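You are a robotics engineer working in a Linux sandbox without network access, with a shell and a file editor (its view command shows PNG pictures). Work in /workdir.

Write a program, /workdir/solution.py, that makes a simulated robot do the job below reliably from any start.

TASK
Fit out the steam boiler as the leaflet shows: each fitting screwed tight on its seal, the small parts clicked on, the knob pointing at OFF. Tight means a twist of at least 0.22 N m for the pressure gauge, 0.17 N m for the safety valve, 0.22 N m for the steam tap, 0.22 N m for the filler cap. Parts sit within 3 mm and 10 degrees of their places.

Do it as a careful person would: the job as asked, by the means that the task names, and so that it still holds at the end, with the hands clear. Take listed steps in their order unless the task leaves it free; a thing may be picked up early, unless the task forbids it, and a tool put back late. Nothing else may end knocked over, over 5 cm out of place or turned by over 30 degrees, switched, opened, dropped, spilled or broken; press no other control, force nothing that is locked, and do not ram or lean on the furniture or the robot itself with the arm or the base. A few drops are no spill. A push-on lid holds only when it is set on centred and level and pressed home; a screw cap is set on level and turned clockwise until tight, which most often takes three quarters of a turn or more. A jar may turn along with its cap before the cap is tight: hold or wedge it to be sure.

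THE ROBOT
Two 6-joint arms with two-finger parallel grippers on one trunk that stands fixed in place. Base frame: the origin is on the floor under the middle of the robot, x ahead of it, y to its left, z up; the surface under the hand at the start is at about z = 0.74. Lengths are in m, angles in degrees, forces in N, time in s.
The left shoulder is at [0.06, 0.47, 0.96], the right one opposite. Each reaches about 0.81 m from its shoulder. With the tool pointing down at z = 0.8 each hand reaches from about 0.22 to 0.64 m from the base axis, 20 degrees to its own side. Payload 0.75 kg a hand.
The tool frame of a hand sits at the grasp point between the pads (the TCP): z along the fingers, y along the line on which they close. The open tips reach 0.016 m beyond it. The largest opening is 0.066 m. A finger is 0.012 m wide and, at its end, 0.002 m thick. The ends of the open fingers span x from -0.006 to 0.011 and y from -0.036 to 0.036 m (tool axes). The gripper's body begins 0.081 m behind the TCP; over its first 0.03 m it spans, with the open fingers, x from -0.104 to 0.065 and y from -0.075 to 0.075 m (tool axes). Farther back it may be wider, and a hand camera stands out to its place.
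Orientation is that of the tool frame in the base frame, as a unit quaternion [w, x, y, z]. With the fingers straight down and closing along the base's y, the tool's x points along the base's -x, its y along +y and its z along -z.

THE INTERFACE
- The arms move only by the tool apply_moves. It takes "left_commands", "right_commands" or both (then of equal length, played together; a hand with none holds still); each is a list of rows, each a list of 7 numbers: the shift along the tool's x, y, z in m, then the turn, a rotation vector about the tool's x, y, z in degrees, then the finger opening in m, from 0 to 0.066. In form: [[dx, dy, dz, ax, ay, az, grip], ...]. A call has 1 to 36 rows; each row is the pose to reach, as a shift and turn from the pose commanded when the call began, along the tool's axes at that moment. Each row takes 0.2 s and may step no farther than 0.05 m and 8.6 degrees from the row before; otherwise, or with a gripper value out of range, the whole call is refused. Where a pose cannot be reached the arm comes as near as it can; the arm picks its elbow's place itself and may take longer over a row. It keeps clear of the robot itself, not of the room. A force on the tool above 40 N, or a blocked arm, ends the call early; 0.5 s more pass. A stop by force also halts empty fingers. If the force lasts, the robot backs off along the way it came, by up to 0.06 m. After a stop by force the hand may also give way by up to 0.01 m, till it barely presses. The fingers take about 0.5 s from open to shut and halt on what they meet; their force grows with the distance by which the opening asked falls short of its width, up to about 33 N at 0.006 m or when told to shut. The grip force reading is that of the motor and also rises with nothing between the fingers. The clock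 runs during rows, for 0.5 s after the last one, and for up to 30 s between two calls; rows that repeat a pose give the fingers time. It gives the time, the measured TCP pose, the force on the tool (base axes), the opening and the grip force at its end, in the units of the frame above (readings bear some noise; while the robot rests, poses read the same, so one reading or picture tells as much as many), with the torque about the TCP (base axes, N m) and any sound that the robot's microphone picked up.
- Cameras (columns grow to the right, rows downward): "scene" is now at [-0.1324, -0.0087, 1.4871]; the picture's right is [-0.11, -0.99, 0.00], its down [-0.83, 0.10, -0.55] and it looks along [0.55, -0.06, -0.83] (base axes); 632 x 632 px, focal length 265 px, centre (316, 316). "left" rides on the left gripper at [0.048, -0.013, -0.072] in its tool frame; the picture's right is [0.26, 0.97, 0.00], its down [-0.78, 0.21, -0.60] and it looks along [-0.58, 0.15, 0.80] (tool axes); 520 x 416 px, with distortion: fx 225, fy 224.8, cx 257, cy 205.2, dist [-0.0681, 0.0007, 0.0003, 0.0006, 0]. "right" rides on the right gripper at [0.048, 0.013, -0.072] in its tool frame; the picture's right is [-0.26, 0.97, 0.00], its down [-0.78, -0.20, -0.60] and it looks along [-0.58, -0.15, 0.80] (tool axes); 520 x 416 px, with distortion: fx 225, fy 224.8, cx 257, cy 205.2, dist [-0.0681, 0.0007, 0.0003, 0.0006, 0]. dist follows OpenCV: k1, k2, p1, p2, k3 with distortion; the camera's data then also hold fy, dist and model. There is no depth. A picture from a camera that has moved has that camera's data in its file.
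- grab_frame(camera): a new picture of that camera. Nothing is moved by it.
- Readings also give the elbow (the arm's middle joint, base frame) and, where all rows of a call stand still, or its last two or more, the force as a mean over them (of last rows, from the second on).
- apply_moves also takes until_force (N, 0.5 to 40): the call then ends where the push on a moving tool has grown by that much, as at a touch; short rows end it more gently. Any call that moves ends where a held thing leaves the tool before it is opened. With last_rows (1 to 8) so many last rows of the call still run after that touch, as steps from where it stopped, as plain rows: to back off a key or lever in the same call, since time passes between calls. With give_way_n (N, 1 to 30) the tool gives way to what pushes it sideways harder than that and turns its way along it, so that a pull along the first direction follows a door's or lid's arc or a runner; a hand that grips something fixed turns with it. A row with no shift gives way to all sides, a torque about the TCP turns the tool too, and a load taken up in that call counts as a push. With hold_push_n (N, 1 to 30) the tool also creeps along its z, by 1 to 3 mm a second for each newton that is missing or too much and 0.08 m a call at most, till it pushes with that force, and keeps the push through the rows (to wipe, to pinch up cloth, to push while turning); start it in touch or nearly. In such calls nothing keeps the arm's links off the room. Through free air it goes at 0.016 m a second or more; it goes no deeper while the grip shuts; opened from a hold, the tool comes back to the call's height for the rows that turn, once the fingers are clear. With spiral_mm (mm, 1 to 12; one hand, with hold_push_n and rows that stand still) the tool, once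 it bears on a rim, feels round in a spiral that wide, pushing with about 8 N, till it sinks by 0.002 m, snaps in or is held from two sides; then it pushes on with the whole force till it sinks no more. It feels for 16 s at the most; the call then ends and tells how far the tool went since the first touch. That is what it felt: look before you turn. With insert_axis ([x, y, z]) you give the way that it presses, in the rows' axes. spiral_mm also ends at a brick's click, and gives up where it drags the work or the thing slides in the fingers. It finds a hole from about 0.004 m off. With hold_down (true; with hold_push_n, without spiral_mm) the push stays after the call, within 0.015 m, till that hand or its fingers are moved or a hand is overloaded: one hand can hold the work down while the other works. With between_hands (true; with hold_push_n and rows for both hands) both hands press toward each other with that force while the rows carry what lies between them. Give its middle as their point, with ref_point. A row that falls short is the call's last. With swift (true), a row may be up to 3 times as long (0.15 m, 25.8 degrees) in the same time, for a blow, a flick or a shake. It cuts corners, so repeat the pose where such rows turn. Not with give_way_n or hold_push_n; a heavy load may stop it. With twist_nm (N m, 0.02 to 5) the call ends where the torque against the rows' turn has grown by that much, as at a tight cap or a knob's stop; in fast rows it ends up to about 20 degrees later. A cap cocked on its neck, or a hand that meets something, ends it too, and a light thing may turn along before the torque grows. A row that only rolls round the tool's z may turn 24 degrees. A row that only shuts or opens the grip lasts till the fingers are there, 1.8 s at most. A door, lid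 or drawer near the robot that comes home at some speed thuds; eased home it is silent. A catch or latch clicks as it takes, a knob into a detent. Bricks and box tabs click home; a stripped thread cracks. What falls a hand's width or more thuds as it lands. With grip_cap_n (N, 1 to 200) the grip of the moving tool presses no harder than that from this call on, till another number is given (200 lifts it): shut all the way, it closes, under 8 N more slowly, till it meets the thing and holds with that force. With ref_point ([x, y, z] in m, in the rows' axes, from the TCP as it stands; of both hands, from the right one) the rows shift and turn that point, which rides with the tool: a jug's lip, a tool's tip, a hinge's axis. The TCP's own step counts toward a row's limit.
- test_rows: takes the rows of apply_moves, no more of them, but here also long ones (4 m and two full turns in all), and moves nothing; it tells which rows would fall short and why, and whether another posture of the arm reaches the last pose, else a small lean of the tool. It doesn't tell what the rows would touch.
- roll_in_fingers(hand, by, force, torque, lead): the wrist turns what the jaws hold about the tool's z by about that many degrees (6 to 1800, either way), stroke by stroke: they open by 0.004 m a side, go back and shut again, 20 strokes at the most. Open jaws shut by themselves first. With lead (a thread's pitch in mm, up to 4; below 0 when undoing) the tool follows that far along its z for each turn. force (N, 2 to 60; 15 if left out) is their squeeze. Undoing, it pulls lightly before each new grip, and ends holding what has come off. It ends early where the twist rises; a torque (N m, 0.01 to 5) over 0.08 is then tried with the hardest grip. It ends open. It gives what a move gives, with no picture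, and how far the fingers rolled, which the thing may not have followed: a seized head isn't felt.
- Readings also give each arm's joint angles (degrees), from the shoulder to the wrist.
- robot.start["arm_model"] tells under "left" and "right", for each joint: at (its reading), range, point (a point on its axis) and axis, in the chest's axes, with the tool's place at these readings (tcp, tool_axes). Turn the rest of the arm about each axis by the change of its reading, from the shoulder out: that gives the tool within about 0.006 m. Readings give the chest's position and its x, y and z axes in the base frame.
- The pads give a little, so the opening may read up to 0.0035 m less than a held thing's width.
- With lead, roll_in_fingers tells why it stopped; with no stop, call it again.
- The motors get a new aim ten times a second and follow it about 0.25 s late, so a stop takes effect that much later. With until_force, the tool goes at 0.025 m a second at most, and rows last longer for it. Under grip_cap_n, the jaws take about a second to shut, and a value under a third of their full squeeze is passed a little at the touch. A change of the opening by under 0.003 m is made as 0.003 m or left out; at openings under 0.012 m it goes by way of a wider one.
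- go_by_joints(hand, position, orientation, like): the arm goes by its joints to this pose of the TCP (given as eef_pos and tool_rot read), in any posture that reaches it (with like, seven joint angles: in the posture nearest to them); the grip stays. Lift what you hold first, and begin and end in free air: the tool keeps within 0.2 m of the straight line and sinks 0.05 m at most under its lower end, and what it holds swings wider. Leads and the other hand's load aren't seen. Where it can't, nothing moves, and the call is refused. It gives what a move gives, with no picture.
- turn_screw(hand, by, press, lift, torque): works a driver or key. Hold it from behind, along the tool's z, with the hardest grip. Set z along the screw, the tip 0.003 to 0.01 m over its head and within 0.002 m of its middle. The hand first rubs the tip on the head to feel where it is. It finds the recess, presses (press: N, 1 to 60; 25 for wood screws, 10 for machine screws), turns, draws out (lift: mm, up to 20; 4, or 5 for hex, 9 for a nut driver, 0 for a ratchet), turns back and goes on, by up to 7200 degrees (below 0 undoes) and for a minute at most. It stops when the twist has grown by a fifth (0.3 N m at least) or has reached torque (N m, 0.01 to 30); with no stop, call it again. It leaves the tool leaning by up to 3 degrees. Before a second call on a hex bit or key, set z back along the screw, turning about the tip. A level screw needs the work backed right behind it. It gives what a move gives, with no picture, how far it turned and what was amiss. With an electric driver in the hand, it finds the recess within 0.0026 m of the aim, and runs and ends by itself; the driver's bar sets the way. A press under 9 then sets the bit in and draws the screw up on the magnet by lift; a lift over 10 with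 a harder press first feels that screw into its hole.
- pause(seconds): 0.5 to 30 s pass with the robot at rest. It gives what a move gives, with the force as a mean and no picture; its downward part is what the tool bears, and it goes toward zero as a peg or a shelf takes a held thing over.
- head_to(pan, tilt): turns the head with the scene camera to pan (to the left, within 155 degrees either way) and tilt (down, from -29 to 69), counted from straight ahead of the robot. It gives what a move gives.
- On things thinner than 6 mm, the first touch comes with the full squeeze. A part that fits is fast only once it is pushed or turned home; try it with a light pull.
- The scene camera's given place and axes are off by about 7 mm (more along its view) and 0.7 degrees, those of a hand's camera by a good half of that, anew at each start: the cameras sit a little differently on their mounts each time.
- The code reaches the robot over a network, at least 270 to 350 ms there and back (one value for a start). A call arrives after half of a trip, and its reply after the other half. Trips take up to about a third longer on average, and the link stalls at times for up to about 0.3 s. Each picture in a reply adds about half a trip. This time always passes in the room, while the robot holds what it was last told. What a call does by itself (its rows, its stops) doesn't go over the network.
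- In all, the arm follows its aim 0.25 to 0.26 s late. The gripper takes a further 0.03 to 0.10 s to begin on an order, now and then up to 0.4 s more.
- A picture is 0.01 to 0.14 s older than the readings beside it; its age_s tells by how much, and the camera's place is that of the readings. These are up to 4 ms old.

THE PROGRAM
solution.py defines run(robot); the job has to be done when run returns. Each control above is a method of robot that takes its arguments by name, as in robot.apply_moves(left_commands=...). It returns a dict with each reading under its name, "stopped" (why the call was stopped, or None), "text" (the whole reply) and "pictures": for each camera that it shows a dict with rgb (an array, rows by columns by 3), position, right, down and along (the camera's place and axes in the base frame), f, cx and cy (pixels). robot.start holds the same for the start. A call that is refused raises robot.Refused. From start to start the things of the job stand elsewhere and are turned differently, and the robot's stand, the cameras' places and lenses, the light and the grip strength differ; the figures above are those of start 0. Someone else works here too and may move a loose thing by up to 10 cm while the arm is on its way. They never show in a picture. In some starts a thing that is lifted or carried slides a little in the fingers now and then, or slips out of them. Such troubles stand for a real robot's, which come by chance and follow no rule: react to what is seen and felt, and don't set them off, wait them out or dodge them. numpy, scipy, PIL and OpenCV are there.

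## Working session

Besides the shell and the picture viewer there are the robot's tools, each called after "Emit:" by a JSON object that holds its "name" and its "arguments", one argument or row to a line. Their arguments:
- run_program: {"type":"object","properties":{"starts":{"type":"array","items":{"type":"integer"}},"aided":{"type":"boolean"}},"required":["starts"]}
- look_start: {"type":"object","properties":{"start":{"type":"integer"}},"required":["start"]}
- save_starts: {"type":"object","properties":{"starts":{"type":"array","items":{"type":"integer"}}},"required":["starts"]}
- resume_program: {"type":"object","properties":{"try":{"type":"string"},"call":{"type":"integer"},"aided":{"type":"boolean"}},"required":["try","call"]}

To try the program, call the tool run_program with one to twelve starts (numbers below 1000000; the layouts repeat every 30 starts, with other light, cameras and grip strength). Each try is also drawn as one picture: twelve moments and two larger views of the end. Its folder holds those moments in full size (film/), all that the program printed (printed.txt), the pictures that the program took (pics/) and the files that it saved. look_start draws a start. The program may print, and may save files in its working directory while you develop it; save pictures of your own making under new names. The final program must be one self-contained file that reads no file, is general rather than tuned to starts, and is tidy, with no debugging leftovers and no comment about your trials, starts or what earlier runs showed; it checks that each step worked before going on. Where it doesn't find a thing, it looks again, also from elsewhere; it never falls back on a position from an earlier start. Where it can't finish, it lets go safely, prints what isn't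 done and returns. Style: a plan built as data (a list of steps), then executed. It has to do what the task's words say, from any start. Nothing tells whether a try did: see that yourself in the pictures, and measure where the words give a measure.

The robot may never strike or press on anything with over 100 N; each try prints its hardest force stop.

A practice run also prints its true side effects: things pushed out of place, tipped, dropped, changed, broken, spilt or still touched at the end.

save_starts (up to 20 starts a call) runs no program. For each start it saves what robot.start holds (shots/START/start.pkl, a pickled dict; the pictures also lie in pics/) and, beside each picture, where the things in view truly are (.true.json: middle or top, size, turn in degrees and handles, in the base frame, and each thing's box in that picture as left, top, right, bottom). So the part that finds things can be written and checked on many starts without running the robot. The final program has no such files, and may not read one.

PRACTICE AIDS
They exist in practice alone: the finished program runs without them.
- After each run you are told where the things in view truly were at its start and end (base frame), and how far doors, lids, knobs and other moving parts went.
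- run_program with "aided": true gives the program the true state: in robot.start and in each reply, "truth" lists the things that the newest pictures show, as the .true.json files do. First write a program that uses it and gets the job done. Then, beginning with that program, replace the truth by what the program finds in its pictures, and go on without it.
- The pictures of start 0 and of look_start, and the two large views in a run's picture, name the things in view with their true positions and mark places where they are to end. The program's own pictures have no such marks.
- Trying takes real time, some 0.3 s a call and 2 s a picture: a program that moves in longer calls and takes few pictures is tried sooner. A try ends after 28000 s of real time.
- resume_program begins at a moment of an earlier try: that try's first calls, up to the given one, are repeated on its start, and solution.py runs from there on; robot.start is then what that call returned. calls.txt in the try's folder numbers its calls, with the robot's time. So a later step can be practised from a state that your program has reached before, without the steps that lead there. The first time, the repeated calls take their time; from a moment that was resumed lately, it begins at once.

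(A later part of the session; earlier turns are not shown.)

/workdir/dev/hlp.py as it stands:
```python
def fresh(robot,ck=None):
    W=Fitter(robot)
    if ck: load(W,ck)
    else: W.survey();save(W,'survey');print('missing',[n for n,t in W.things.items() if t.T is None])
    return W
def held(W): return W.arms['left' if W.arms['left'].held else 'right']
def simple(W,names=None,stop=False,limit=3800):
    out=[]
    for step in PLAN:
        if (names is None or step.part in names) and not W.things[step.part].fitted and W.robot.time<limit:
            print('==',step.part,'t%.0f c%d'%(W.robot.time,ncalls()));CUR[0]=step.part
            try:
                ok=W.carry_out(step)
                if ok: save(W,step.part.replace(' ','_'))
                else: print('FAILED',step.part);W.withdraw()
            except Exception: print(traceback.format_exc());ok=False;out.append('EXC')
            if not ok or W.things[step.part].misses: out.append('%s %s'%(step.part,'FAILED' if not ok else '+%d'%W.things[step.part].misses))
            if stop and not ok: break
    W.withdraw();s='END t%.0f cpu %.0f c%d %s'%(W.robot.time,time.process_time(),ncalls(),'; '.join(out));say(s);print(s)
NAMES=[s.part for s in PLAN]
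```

```bash
cd /workdir && ls && ls src dev && wc -l src/*.py && cat mk.sh
```

```text
dev
mk.sh
pics
runs
shots
solution.py
src
start0
tab.py
dev:
T8.pkl
T8b.pkl
a.txt
a_geometry.py
b.txt
ba.py
base.py
boil.py
boil2.py
cache_fix0.pkl
cache_fix1.pkl
cache_fix10.pkl
cache_fix11.pkl
cache_fix12.pkl
cache_fix13.pkl
cache_fix14.pkl
cache_fix15.pkl
cache_fix16.pkl
cache_fix17.pkl
cache_fix18.pkl
cache_fix19.pkl
cache_fix2.pkl
cache_fix20.pkl
cache_fix21.pkl
cache_fix22.pkl
cache_fix23.pkl
cache_fix24.pkl
cache_fix25.pkl
cache_fix26.pkl
cache_fix27.pkl
cache_fix28.pkl
cache_fix29.pkl
cache_fix3.pkl
cache_fix4.pkl
cache_fix5.pkl
cache_fix6.pkl
cache_fix7.pkl
cache_fix8.pkl
cache_fix9.pkl
cam.py
cs.py
e1.py
e10.py
e11.py
e12.py
e13.py
e14.py
e15.py
e16.py
e17.py
e18.py
e19.py
e2.py
e20.py
e21.py
e22.py
e23.py
e23a.py
e24.py
e25.py
e26.py
e27.py
e3.py
e4.py
e5.py
e6.py
e7.py
e8.py
e9.py
fake.py
fing.py
fing2.py
fits.py
hlp.py
hlp_v1.py
kba.py
kin.py
lay.py
lib.py
m.png
m2.png
mf.py
mont.py
p1.py
p8.pkl
pm.py
rec.py
show.py
src_v1
src_v2
src_v3
src_v4
sub.py
sv.py
t1.py
t10.py
t11.py
t12.py
t13.py
t14.py
t15.py
t16.py
t17.py
t18.py
t19.py
t2.py
t20.py
t21.py
t22.py
t23.py
t24.py
t25.py
t26.py
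t27.py
t28.py
t29.py
t3.py
t30.py
t31.py
t32.py
t33.py
t34.py
t35.py
t36.py
t37.py
t38.py
t39.py
t4.py
t40.py
t41.py
t42.py
t43.py
t44.py
t45.py
t46.py
t47.py
t48.py
t49.py
t5.py
t50.py
t51.py
t52.py
t53.py
t54.py
t55.py
t56.py
t57.py
t58.py
t6.py
t60.py
t61.py
t62.py
t63.py
t64.py
t7.py
t8.py
t9.py
tap.pkl
top.py
tr.py
trk.py
vis0.py
which.json
zs.py

src:
a_geometry.py
b_arm.py
c_space.py
d_solids.py
e_vision.py
f_things.py
g_world.py
h_moves.py
i_grasps.py
j_hands.py
k_mates.py
l_plan.py
   108 src/a_geometry.py
   275 src/b_arm.py
   132 src/c_space.py
   131 src/d_solids.py
   211 src/e_vision.py
   180 src/f_things.py
   333 src/g_world.py
   105 src/h_moves.py
   102 src/i_grasps.py
   207 src/j_hands.py
   245 src/k_mates.py
    24 src/l_plan.py
  2053 total
#!/bin/bash
# usage: mk.sh experiment.py  -> builds solution.py from src + recorder + experiment
cd /workdir && cat src/[a-y]_*.py dev/rec.py dev/hlp.py dev/$1 > solution.py && python3 -c "import ast;ast.parse(open('solution.py').read())"
```

```bash
cd /workdir && cat src/a_geometry.py src/b_arm.py
```

```text
import re
from collections import namedtuple
from functools import cached_property

import cv2
import numpy as np
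from scipy.spatial import ConvexHull
from scipy.spatial.transform import Rotation

# ---------------------------------------------------------------------------- rigid geometry
# Poses are 4x4 matrices, lengths are in metres and angles in degrees.

MM = 0.001
UP = np.array([0.0, 0.0, 1.0])
norm = np.linalg.norm


def unit(v):
    return np.asarray(v, float) / np.maximum(norm(v, axis=-1, keepdims=True), 1e-12)


def ramp(value, low, high):
    return np.clip((value - low) / (high - low), 0, 1)


def turn(vector):
    return Rotation.from_rotvec(np.radians(vector)).as_matrix()


def turn_of(R):
    return Rotation.from_matrix(R).as_rotvec(degrees=True)


def pose(p=(0, 0, 0), R=None):
    T = np.eye(4)
    T[:3, 3] = p
    if R is not None:
        T[:3, :3] = R
    return T


def identities(shape):
    return np.tile(np.eye(4), shape + (1, 1))


def rot(axis, angle):
    """The turn about the axis 'x', 'y' or 'z'; an array of angles gives an array of poses."""
    i, j = {'x': (1, 2), 'y': (2, 0), 'z': (0, 1)}[axis]
    T = identities(np.shape(angle))
    T[..., i, i] = T[..., j, j] = np.cos(np.radians(angle))
    T[..., j, i] = np.sin(np.radians(angle))
    T[..., i, j] = -T[..., j, i]
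    return T


def shift(x=0.0, y=0.0, z=0.0):
    T = identities(np.broadcast(x, y, z).shape)
    T[..., 0, 3], T[..., 1, 3], T[..., 2, 3] = x, y, z
    return T


def above(T, height):
    return shift(z=height) @ T


def inverse(T):
    return np.linalg.inv(T)


def apply(T, points):
    points = np.asarray(points, float)
    if points.ndim == 1:
        return T[..., :3, :3] @ points + T[..., :3, 3]
    return points @ np.swapaxes(T[..., :3, :3], -1, -2) + T[..., None, :3, 3]


def nudge(T, x, centre=None):
    """T shifted by x[:3] and turned by x[3:] about a centre, all in the outer frame."""
    x = np.asarray(x, float)
    centre = T[:3, 3] if centre is None else centre
    move = identities(x.shape[:-1])
    move[..., :3, :3] = turn(x[..., 3:6])
    move[..., :3, 3] = centre + x[..., :3] - move[..., :3, :3] @ centre
    return move @ T


def gap(A, B):
    """The nudge that takes pose B to pose A."""
    return np.r_[A[:3, 3] - B[:3, 3], turn_of(A[:3, :3] @ B[:3, :3].T)]


def between(A, B, step=0.006, swing=3.0):
    """Poses along the straight way from A to B, both included."""
    x = gap(B, A)
    count = int(max(norm(x[:3]) / step, norm(x[3:]) / swing)) + 2
    return nudge(A, np.linspace(0, 1, count)[:, None] * x)


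def wrap(angle, period=360.0):
    return (angle + period / 2) % period - period / 2


def heading(v):
    return np.degrees(np.arctan2(v[..., 1], v[..., 0]))


def angle_between(a, b):
    return np.degrees(np.arccos(np.clip((unit(a) * unit(b)).sum(-1), -1, 1)))


# ---------------------------------------------------------------------------- the arms
# Joints: waist, shoulder, elbow, forearm roll, wrist pitch, wrist roll.

SIDES = ('left', 'right')
SIGN = {'left': 1, 'right': -1}
SHOULDER = {side: np.array([0.06, 0.47 * SIGN[side], 0.96]) for side in SIDES}
UPPER_ARM, CRANK, FOREARM, HAND = np.hypot(0.3, 0.06), np.degrees(np.arctan2(0.06, 0.3)), 0.3, 0.2
LOWEST = np.array([-110, -70, 34, -160, 15, -168.0])
HIGHEST = np.array([110, 64, 165, 160, 119, 168.0])
STIFFNESS = np.array([120, 200, 400, 58, 200, 20.0])  # N m per radian
WIDE = 0.066
TIP = np.array([0.0043, 0.0, 0.016])
RUB_LINES = np.array([0, 0, 0.7, 1.3, 1.9, 2.5, 3, 1.5, 0, -0.7, -1.3, -1.9, -2.5, -3, -3]) * MM


class Trouble(Exception):
    """A step went otherwise than planned."""


def forward(side, q):
    """The tool pose at joint angles q."""
    q = np.moveaxis(np.asarray(q, float), -1, 0)
    return (shift(*SHOULDER[side]) @ rot('z', q[0]) @ rot('y', q[1]) @ shift(0.06, 0, 0.3) @ rot('y', q[2])
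            @ shift(z=FOREARM) @ rot('z', q[3]) @ rot('y', q[4]) @ rot('z', q[5]) @ shift(z=HAND))


def solve(side, T):
    """The joint angles for tool pose T, with the elbow up and the wrist bent down."""
    wrist = T[..., :3, 3] - HAND * T[..., :3, 2] - SHOULDER[side]
    cosine = ((wrist ** 2).sum(-1) - UPPER_ARM ** 2 - FOREARM ** 2) / (2 * UPPER_ARM * FOREARM)
    bend = np.arccos(np.clip(cosine, -1, 1))
    pitch = np.arctan2(norm(wrist[..., :2], axis=-1), wrist[..., 2]) \
        - np.arctan2(FOREARM * np.sin(bend), UPPER_ARM + FOREARM * np.cos(bend))
    waist, shoulder, elbow = heading(wrist), np.degrees(pitch) - CRANK, np.degrees(bend) + CRANK
    M = rot('y', -shoulder - elbow) @ rot('z', -waist) @ T
    return np.stack([waist, shoulder, elbow, heading(M[..., :2, 2]), angle_between(M[..., :3, 2], UP),
                     heading(M[..., 2, :2] * [-1, 1])], -1)


def slack(q):
    """Degrees left to the nearest working limit of a joint; negative beyond one."""
    return np.minimum(q - LOWEST, HIGHEST - q).min(-1)


def jacobian(side, q, point):
    """How a point on the tool shifts, and the tool turns, for a degree of each joint."""
    T = forward(side, np.vstack([q, q + 0.01 * np.eye(6)])) @ pose(point)
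    return np.stack([gap(moved, T[0]) * 100 for moved in T[1:]], 1)


def nominal_mount(side):
    s = SIGN[side]
    axes = np.array([[0.2572 * s, 0.9663, 0], [-0.7755, 0.2064 * s, -0.5966], [-0.5765, 0.1534 * s, 0.8026]])
    return pose([0.048, -0.013 * s, -0.072], Rotation.from_matrix(axes.T).as_matrix())


def servo_model(q):
    """How far each joint sags from its aim, and how far friction makes it trail."""
    _, shoulder, elbow, roll, pitch, _ = np.moveaxis(np.radians(q), -1, 0)
    sine, cosine = np.sin(shoulder + elbow), np.cos(shoulder + elbow)
    upper, fore, one = 0.06 * np.cos(shoulder) + 0.3 * np.sin(shoulder), 0.3 * sine, np.ones(np.shape(roll))
    hand = HAND * (sine * np.cos(pitch) + cosine * np.sin(pitch) * np.cos(roll))
    sag = [0 * one, 0.03 + 3.83 * upper + 2.31 * fore + 1.71 * hand, -0.35 + 2.43 * fore + 0.19 * hand,
           -2.7 * HAND * sine * np.sin(pitch) * np.sin(roll), 1.2 * hand, 0 * one]
    friction = [0.12 * one, 0.5 + 1.46 * upper + 1.36 * fore + 0.51 * hand, 0.05 + 1.68 * fore - 1.92 * hand,
                0.2 * one, 0.3 * one, 0.25 * one]
    return np.stack(sag, -1), np.stack(friction, -1)


class Arm:
    """One arm: what it was told, what it reads, and where it truly is."""

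    def __init__(self, robot, side, pair):
        self.robot, self.side, self.pair = robot, side, pair
        self.offset = np.zeros(6)
        self.mount, self.stand = nominal_mount(side), np.eye(4)
        self.aim, self.in_step = None, False
        self.lean = np.zeros(6)
        self.grip = self.spread = WIDE
        self.held = self.grasp = self.in_hand = None
        self.clicks = 0
        self.take_reading(robot.start)

    def take_reading(self, reply):
        w, x, y, z = reply[self.side + '_tool_rot']
        read = pose(reply[self.side + '_eef_pos'], Rotation.from_quat([x, y, z, w]).as_matrix())
        self.read = solve(self.side, read)
        self.width = reply[self.side + '_gripper_width']
        self.force, self.torque = (np.array(reply[self.side + name]) for name in ('_contact_force', '_ft_torque'))
        self.stop, self.reply = reply['stopped'] or '', reply
        self.in_step &= not self.stop  # a stop of either arm resets what both were told
        self.clicks += bool(re.search('heard.*(snap|click)', reply['text']))

    def call(self, control, **arguments):
        try:
            reply = getattr(self.robot, control)(**arguments)
        except self.robot.Refused as refusal:
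            raise Trouble(f'the {self.side} arm refused a move: {refusal}') from refusal
        for arm in self.pair.values():
            arm.take_reading(reply)

    @property
    def cradling(self):
        return self.held is not None and self.grasp.hold.loose

    @property
    def q(self):
        return self.read + self.offset

    @property
    def tool(self):
        return self.tool_at(self.q)

    def tool_at(self, q):
        return self.stand @ forward(self.side, q)

    def joints_for(self, T):
        return solve(self.side, inverse(self.stand) @ T)

    def jump(self, q):
        """Goes by the joints through free air, which also makes the commanded pose known."""
        aim = q - self.offset - servo_model(q)[0]
        T = forward(self.side, aim)
        x, y, z, w = Rotation.from_matrix(T[:3, :3]).as_quat()
        like = np.insert(aim * [-SIGN[self.side], 1, 1, -SIGN[self.side], 1, -SIGN[self.side]], 2, 0)
        self.call('go_by_joints', hand=self.side, position=T[:3, 3].tolist(), orientation=[w, x, y, z],
                  like=like.tolist())
        self.aim, self.in_step, self.lean = aim, True, np.zeros(6)

    def command(self, aims, pace=1.0, wait=0, **options):
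        """Plays a path of commanded joint angles; pace is the share of the top speed."""
        aims = np.vstack([self.aim, aims])
        T = forward(self.side, aims)
        swing = Rotation.from_matrix(np.swapaxes(T[:-1, :3, :3], 1, 2) @ T[1:, :3, :3]).magnitude()
        lengths = np.maximum.reduce([norm(np.diff(T[:, :3, 3], axis=0), axis=1) / 0.042, np.degrees(swing) / 7.6,
                                     np.abs(np.diff(aims, axis=0)).max(1) / 10]) / pace
        clock = np.r_[0, np.cumsum(lengths + 1e-9)]
        ticks = np.linspace(0, clock[-1], int(clock[-1]) + 2)[1:]
        aims = np.stack([np.interp(ticks, clock, joint) for joint in aims.T], 1)
        aims = np.vstack([aims, np.tile(aims[-1], (wait, 1))])
        while len(aims):
            steps = inverse(forward(self.side, self.aim)) @ forward(self.side, aims[:36])
            turns = turn_of(steps[:, :3, :3])
            count = 1 + int(np.cumprod(norm(np.diff(turns, axis=0), axis=1) < 8.5).sum())
            rows = np.c_[steps[:, :3, 3], turns, np.full(len(steps), self.grip)][:count]
            lead = self.aim - self.read
            self.call('apply_moves', **{self.side + '_commands': rows.tolist()}, **options)
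            if self.cradling and 'left the tool' in self.stop:  # a cradled ring rattles between the pads
                row = re.search(r'row (\d+)', self.stop)
                aims, lean = aims[min(int(row[1]) if row else count, len(aims) - 1):], self.lean
                self.jump(self.q)
                self.lean = lean
            elif self.stop or 'out of reach' in self.reply['text']:
                self.aim = self.read + (-servo_model(self.q)[0] if self.stop else np.clip(lead, -2, 2))
                self.in_step = False
                return False
            else:
                self.aim, aims = aims[count - 1], aims[count:]
        return True

    def insist(self, went):
        if not went:
            raise Trouble(f'the {self.side} arm was stopped: {self.stop or "out of reach"}')

    def follow(self, path, **options):
        """Leads the joints along a path of true angles, allowing for their sag and friction."""
        path = np.vstack([self.q, path])
        leans = [self.lean]
        for step in np.diff(path, axis=0):
            leans.append(np.clip(leans[-1] + step / 0.2, -1, 1))
        path, leans = np.insert(path, 1, path[0], 0), np.insert(leans, 1, leans[1], 0)
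        sag, friction = servo_model(path)
        aims = path - self.offset - sag + 0.85 * friction * leans
        aims += (self.aim - aims[0]) * np.exp(-norm(path - path[0], axis=1, keepdims=True) / 40)
        self.lean = leans[-1]
        return self.command(aims[1:], **options)

    def slide(self, T, **options):
        """Moves the tool along a straight line."""
        path = self.joints_for(between(self.tool, T)[1:])
        if slack(path).min() < -5:
            raise Trouble('the arm cannot reach that far')
        return self.follow(path, **options)

    def bear(self, T, point, force):
        """Aims at T, and beyond it by as much as makes a point on the tool push straight down with this force."""
        q = self.joints_for(T)
        sag, friction = servo_model(q)
        torques = np.degrees(jacobian(self.side, self.q, point)[:3]).T @ (-UP * force)
        lead = np.degrees(torques / STIFFNESS) + 0.85 * friction * np.eye(6)[1]
        return self.command([q - self.offset - sag + lead], pace=0.15)

    def relax(self):
        """Makes the arm carry just its own weight where it is."""
        self.lean = np.zeros(6)
        self.command([self.read - servo_model(self.q)[0]], pace=0.3)

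    def step_down(self, error, drop, point):
        """Sinks by a small step, which keeps the sticking shoulder sliding one way, and takes out most of
        what a point on the tool is off sideways."""
        aim = self.tool_at(self.aim)
        step = error * [0.6, 0.6, 0, 0.4, 0.4, 0.4] - drop * np.eye(6)[2]
        aim = self.joints_for(nudge(aim, step, apply(aim, point)))
        if drop > 0 and aim[1] > self.aim[1]:
            sag, friction = servo_model(self.q)
            aim[1] += max(0, (self.read - sag + 0.85 * friction - self.aim)[1])
            self.lean[1] = 1
        self.insist(self.command([aim]))

    def twist(self, T):
        """The torque on the hand about the axis of pose T, with the joints' friction in it."""
        return (self.torque + np.cross(self.tool[:3, 3] - T[:3, 3], self.force)) @ T[:3, 2]

    def error(self, T, point):
        return gap(T @ pose(point), self.tool @ pose(point))

    def home_in(self, T, point, across=0.6 * MM):
        """Comes down on T till a point on the tool is no farther off sideways than that, or a few steps at that
        height have not got it there."""
        heights = []
        while len(heights) < 14 and np.sum(np.less(heights, 3 * MM)) < 5:
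            error = self.error(T, point)
            heights.append(-error[2])
            if heights[-1] < MM and norm(error[:2]) < across:
                return True
            if heights[-1] > 3 * MM and len(heights) > 3 and heights[-4] - heights[-1] < 1.2 * MM:
                raise Trouble(f'something is in the way of the {self.side} hand')
            self.step_down(error, np.clip(-0.65 * error[2], 0, (6 if error[2] < -0.012 else 3.5) * MM), point)
        return False

    def sink(self, T, point, patience=3):
        """Sinks toward T till it is there or bears lightly on something; returns the height left."""
        heights = [-self.error(T, point)[2]]
        while heights[-1] > 0.5 * MM and (len(heights) <= patience or heights[-1 - patience] - heights[-1] > 1.5 * MM):
            self.step_down(self.error(T, point), 2.5 * MM, point)
            heights.append(-self.error(T, point)[2])
        return heights[-1]

    def rub(self, T, point):
        """Rubs a point on the tool to and fro over T, line by line, till it drops; returns T moved to that place.
        The shoulder stays as it is, and so does its light push."""
        along = unit(self.tool[:3, 1] * [1, 1, 0])
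        axes, weights = np.array([np.cross(along, UP), along]), np.array([5000] * 3 + [1] * 3)
        moves = (np.linalg.pinv(weights[:, None] * jacobian(self.side, self.q, point) * [1, 0, 1, 1, 1, 1]) * weights)[:, :3]
        first = error = self.error(T, point)
        aim, lag, play = self.aim + moves @ (first[:3] * [1, 1, 0]), 0.0, np.array([2.5, -2.5]) * MM
        for i, line in enumerate(RUB_LINES):
            wanted = np.array([line, (-1) ** i * 3 * MM])
            self.insist(self.command([aim + moves @ axes.T @ (wanted + [lag, play[i % 2]])], pace=0.06))
            error = self.error(T, point)
            self.report_rub(axes @ -error[:3], first[2] - error[2])
            if error[2] - first[2] > 1.6 * MM:
                break
            short = wanted + axes @ error[:3]
            lag, play[i % 2] = np.clip([lag + 0.6 * short[0], play[i % 2] + short[1]], -0.009, 0.009)
        self.insist(self.command([aim - moves @ (error[:3] * [1, 1, 0])], pace=0.1))
        return pose(-error[:3] * [1, 1, 0]) @ T

    def push(self, T, point, hardest, enough=99):
        """Pushes down ever harder, till there is a click or it bears at T with enough force; returns the height
        left."""
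        force, clicks, counter = 3, self.clicks, np.zeros(3)
        left = self.sink(T, point)
        while force <= hardest and self.clicks == clicks:
            went = self.bear(pose(counter) @ above(T, left - 0.002), point, force)
            error = self.error(T, point)[:3]
            before, left, counter = left, -error[2], np.clip(counter + error * [0.7, 0.7, 0], -0.005, 0.005)
            self.report_press(force, T, point)
            if not went or left < -2.5 * MM or left < 0.7 * MM and before - left < 0.3 * MM and force >= enough:
                break
            force += 3 * (before - left < 2.5 * MM)
        self.relax()
        return left
```

```bash
cd /workdir && cat src/c_space.py src/d_solids.py
```

```text
# ---------------------------------------------------------------------------- free space

TABLE = 0.74


class Bulk:
    """A box or an upright cylinder in its own frame, for keeping clear of."""

    def __init__(self, T, half, round_=False):
        self.T, self.half, self.round = T, np.asarray(half, float), round_
        self.back, self.radius = inverse(T), norm(half)

    def moved(self, T):
        return Bulk(T @ self.T, self.half, self.round)

    def distance(self, points):
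        d = np.abs(points @ self.back[:3, :3].T + self.back[:3, 3])
        if self.round:
            d = np.stack([np.hypot(d[..., 0], d[..., 1]), d[..., 2]], -1)
        d -= self.half[-d.shape[-1]:]
        return norm(np.maximum(d, 0), axis=-1) + np.minimum(d.max(-1), 0)

    def surface(self):
        """Points spread over the outside."""
        heights = np.linspace(-1, 1, int(self.half[2] / 0.006) + 2)
        angles = np.radians(np.arange(0, 360, 30))
        ring = np.c_[np.cos(angles), np.sin(angles)] if self.round else \
            np.array([(1, 1), (1, -1), (-1, 1), (-1, -1)])
        return apply(self.T, np.array([[x, y, z] for z in heights for x, y in ring]) * self.half)


def post(radius, low, high, at=(0, 0)):
    """A cylinder from sizes in mm."""
    return Bulk(shift(at[0] * MM, at[1] * MM, (low + high) / 2 * MM),
                np.array([radius, radius, (high - low) / 2]) * MM, True)


def slab(x, y, z):
    """A box from its spans in mm."""
    spans = np.array([x, y, z]) * MM
    return Bulk(pose(spans.mean(1)), np.diff(spans)[:, 0] / 2)


def finger_section(z):
    """The spans of a finger at z along the tool: across it, and outward from the half opening (mm)."""
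    return [np.interp(z, [-55, 16], ends) for ends in ((-26.4, -0.65), (23.35, 9.17), (7.13, 0), (32.9, 1.93))]


def gripper_balls():
    """Balls (x, y, z, radius in mm) that cover one finger, and those that cover the rest of the hand."""
    finger = []
    for z in (16, 11, 5, -2, -10, -19, -29, -40, -52, -66):
        low, high, inner, outer = finger_section(z)
        high = 29 if z < -45 else high
        finger += [(x, y, z, (16 - z) * 0.04) for x in np.linspace(low, high, 3)
                   for y in ((inner, outer) if z > -15 else (inner, (inner + outer) / 2, outer))]
    body = [(x, y, -97, 19) for x in (-16, 16) for y in np.linspace(-62, 62, 7)]
    body += [(55, y, -88, 18) for y in (-14, 14)] + [(38, 0, -97, 16)]
    body += [(x, y, z, 14) for x, z in ((-96, -110), (-78, -119), (-50, -118)) for y in (-10, 10)]
    body += [(x, y, z, 5) for x, z in ((-100, -96), (-83, -104), (-65, -112), (-109, -116)) for y in (-20, -7, 7, 20)]
    body += [(0, 0, z, 48) for z in (-145, -180, -215)]
    return np.array(finger) * MM, np.array(body) * MM


FINGER_BALLS, BODY_BALLS = gripper_balls()


def hand_balls(width):
    finger = FINGER_BALLS + [0, width / 2, 0, 0]
    return np.vstack([finger, finger * [1, -1, 1, 1], BODY_BALLS])


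def clearance(tools, balls, bulks, enough=0.03):
    """For each tool pose, the least gap between the balls that ride on it and the table or a bulk."""
    tools = tools.reshape(-1, 4, 4)
    points = apply(tools, balls[:, :3])
    points[..., 2] += 2.5 * MM * (balls[:, 2] > 0.004)  # fingertips may come right down on what is below them
    gaps = np.minimum((points[..., 2] - TABLE - balls[:, 3]).min(1), enough)
    coarse = apply(tools, np.array([(0, 0, -0.02), (0, 0, -0.13)]))
    reach = [np.max((norm(balls[:, :3] - (0, 0, z), axis=1) + balls[:, 3])[part], initial=0) + enough
             for z, part in ((-0.02, balls[:, 2] > -0.06), (-0.13, balls[:, 2] <= -0.06))]
    for bulk in bulks:
        near = (bulk.distance(coarse) < reach).any(1) & (gaps > -0.004)
        if near.any():
            gaps[near] = np.minimum(gaps[near], (bulk.distance(points[near]) - balls[:, 3]).min(1))
    return gaps


def joint_line(a, b):
    count = int(np.max(np.abs(b - a) * [1, 1, 0.8, 0.3, 0.35, 0.2]) / 1.5) + 2
    return np.linspace(a, b, count)


def lifted(arm, q, height):
    """The joint angles that put the tool that much higher, and nearer to the shoulder if need be."""
    T = arm.tool_at(q)
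    inward = unit((SHOULDER[arm.side] - T[:3, 3]) * [1, 1, 0])
    options = arm.joints_for(np.array([pose(UP * height + inward * d) @ T for d in np.arange(0, 0.16, 0.005)]))
    return next((option for option in options if slack(option) > -4), q)


def route(arm, start, goal, balls, bulks, margin=0.025):
    """A joint path that keeps a margin, less only where it leaves its start and nears its goal."""
    ends = arm.tool_at(np.array([start, goal]))
    end_gaps = clearance(ends, balls, bulks)

    def line_is_free(a, b):
        T = arm.tool_at(joint_line(a, b))
        wanted = [gap_ - 0.002 + 0.2 * norm(T[:, :3, 3] - end[:3, 3], axis=1) for gap_, end in zip(end_gaps, ends)]
        return np.all(clearance(T, balls, bulks) >= np.minimum(margin, np.minimum(*wanted)))

    heights = (0, 0.04, 0.08, 0.13, 0.19, 0.26)
    leaving, nearing = ([q if h == 0 else lifted(arm, q, h) for h in heights] for q in (start, goal))
    ways = [[start, leaving[i], nearing[j], goal] for i in range(6) for j in range(6)]
    ways.sort(key=lambda way: sum(len(joint_line(a, b)) for a, b in zip(way, way[1:])))
    rng = np.random.default_rng(0)
    for _ in range(40):
        via = (start + goal) / 2 + rng.normal(size=6) * [20, 12, 15, 20, 15, 20] + [0, -25, 10, 0, 0, 0]
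        ways.append([start, leaving[rng.integers(4)], np.clip(via, LOWEST, HIGHEST), nearing[rng.integers(4)], goal])
    checked = {}
    for way in ways:
        for a, b in zip(way, way[1:]):
            key = a.tobytes() + b.tobytes()
            if key not in checked:
                checked[key] = line_is_free(a, b)
            if not checked[key]:
                break
        else:
            return np.vstack([start] + [joint_line(a, b)[1:] for a, b in zip(way, way[1:])])
    return None


# ---------------------------------------------------------------------------- shapes, as cameras see them

RED, GREEN, BLUE, BRASS, STEEL, GREY, BLACK, WHITE, PALE, WOOD, VAGUE, HOLE, NOTHING = range(13)


class Solid:
    """A convex body of one material, lofted through rings of corner points."""

    def __init__(self, rings, material):
        a = np.asarray(rings, float)
        b = np.roll(a, -1, 1)
        count, sides = a.shape[:2]
        self.material, self.rings, self.corners = material, a, a.reshape(-1, 3)
        self.centre = self.corners.mean(0)
        self.radius = norm(self.corners - self.centre, axis=1).max()
        caps = [np.cross(a[i], b[i]).sum(0) for i in (0, -1)]
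        normals = unit(np.vstack([np.cross(b[1:] - a[:-1], a[1:] - b[:-1]).reshape(-1, 3), caps]))
        on_face = np.vstack([((a[1:] + b[:-1]) / 2).reshape(-1, 3), a[0, 0], a[-1, 0]])
        self.normals = normals * np.sign(((on_face - self.centre) * normals).sum(1))[:, None]
        self.offsets = (self.normals * on_face).sum(1)
        walls = np.arange((count - 1) * sides).reshape(count - 1, sides)
        bands = np.vstack([np.full(sides, walls.size), walls, np.full(sides, walls.size + 1)])
        self.start = np.vstack([a.reshape(-1, 3), a[:-1].reshape(-1, 3)])
        self.end = np.vstack([b.reshape(-1, 3), a[1:].reshape(-1, 3)])
        self.faces = np.c_[np.r_[bands[:-1].ravel(), walls.ravel()],
                           np.r_[bands[1:].ravel(), np.roll(walls, 1, 1).ravel()]]

    def moved(self, T):
        return Solid(apply(T, self.rings), self.material)

    def hit(self, eye, rays):
        """Distance along each unit ray to this solid, infinite where the ray misses it."""
        slope = rays @ self.normals.T + 1e-12
        t = (self.offsets - self.normals @ eye) / slope
        enter = np.where(slope < 0, t, -np.inf).max(1)
        leave = np.where(slope > 0, t, np.inf).min(1)
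        return np.where((enter < leave) & (enter > 0), enter, np.inf)

    def outline(self, eye):
        """Start, end and outward direction of the edges that bound this solid as seen from the eye."""
        front = self.normals @ eye > self.offsets
        edges = front[self.faces[:, 0]] != front[self.faces[:, 1]]
        return self.start[edges], self.end[edges], self.normals[self.faces[edges]].sum(1)


def lathe(material, profile, at=(0, 0), sides=24, phase=0.0, frame=None):
    """A turned solid from (radius, height) pairs in mm; with few sides, a prism."""
    angles = np.radians(phase + np.arange(sides) * 360 / sides)
    grow = 1 + 3.3 / sides ** 2 if sides > 10 else 1.0
    rings = np.array([np.c_[at[0] + r * grow * np.cos(angles), at[1] + r * grow * np.sin(angles),
                            np.full(sides, z)] for r, z in profile]) * MM
    return Solid(rings if frame is None else apply(frame, rings), material)


def drum(material, radius, low, high, chamfer=0.0, **placing):
    top = [(radius, high - chamfer), (radius - chamfer, high)] if chamfer else [(radius, high)]
    return lathe(material, [(radius, low)] + top, **placing)


def loft(material, *sections):
    """A solid through rectangles, each given as (x span, y span, height) in mm."""
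    return Solid(np.array([[(x[0], y[0], z), (x[1], y[0], z), (x[1], y[1], z), (x[0], y[1], z)]
                           for x, y, z in sections]) * MM, material)


def block(material, x, y, z):
    return loft(material, (x, y, z[0]), (x, y, z[1]))


def ring(material, inner, outer, height, pieces=18):
    """The pieces of a flat ring, from sizes in mm."""
    angles = np.linspace(0, 2 * np.pi, pieces + 1)
    spokes = np.c_[np.cos(angles), np.sin(angles), 0 * angles] * (1 + 3.3 / pieces ** 2)
    return [Solid((np.array([inner * a, outer * a, outer * b, inner * b]) + [[[0, 0, 0]], [[0, 0, height]]]) * MM,
                  material) for a, b in zip(spokes, spokes[1:])]


def within_cone(centres, radii, rays):
    """Which balls each ray from the origin passes through: one row for a ball."""
    along = np.maximum(centres @ rays.T, 0)
    return (centres ** 2).sum(-1)[..., None] - along ** 2 < np.square(radii)[..., None]


class Shape:
    """Solids that move as one."""

    def __init__(self, *solids):
        self.solids = solids
        self.centres = np.array([solid.centre for solid in solids])
        self.radii = np.array([solid.radius for solid in solids])
        self.corners = np.vstack([solid.corners for solid in solids])
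        self.centre = (self.corners.min(0) + self.corners.max(0)) / 2
        self.radius = norm(self.corners - self.centre, axis=1).max()

    @cached_property
    def skin(self):
        """Points spread evenly over the open faces, with their normals and materials; the length
        of a normal is the point's weight, which makes small patches of a colour count for more."""
        rng, samples = np.random.default_rng(0), []
        hulls = [ConvexHull(solid.corners) for solid in self.solids]
        density = 300 / sum(hull.area for hull in hulls)
        for solid, hull in zip(self.solids, hulls):
            a, b, c = np.moveaxis(solid.corners[hull.simplices], 1, 0)
            areas = np.cumsum(norm(np.cross(b - a, c - a), axis=1)) / 2 * density
            faces = np.searchsorted(areas, np.arange(rng.random(), areas[-1]))
            points = np.einsum('nk,nkd->nd', rng.dirichlet([1, 1, 1], len(faces)), solid.corners[hull.simplices[faces]])
            samples.append(np.c_[points, hull.equations[faces, :3], np.full(len(faces), solid.material)])
        samples = np.vstack(samples)
        outside = samples[:, :3] + 0.02 * MM * samples[:, 3:6]
        buried = np.any([(outside @ solid.normals.T < solid.offsets).all(1) for solid in self.solids], 0)
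        samples = samples[~buried & (samples[:, 6] < VAGUE)]
        materials = samples[:, 6].astype(int)
        return samples[:, :3], samples[:, 3:6] / np.sqrt(np.bincount(materials)[materials, None] + 3), materials


def cast(bodies, rays):
    """Distance and material of what each ray meets first; bodies are (shape, pose in the camera's frame)."""
    distance, material = np.full(len(rays), np.inf), np.full(len(rays), NOTHING)
    for shape, T in bodies:
        near = np.flatnonzero(within_cone(apply(T, shape.centre), shape.radius, rays))
        if not len(near):
            continue
        eye, local = -T[:3, 3] @ T[:3, :3], rays[near] @ T[:3, :3]
        for solid, passes in zip(shape.solids, within_cone(shape.centres - eye, shape.radii, local)):
            if passes.any():
                t, which = solid.hit(eye, local[passes]), near[passes]
                closer = t < distance[which]
                distance[which[closer]], material[which[closer]] = t[closer], solid.material
    return distance, material
```

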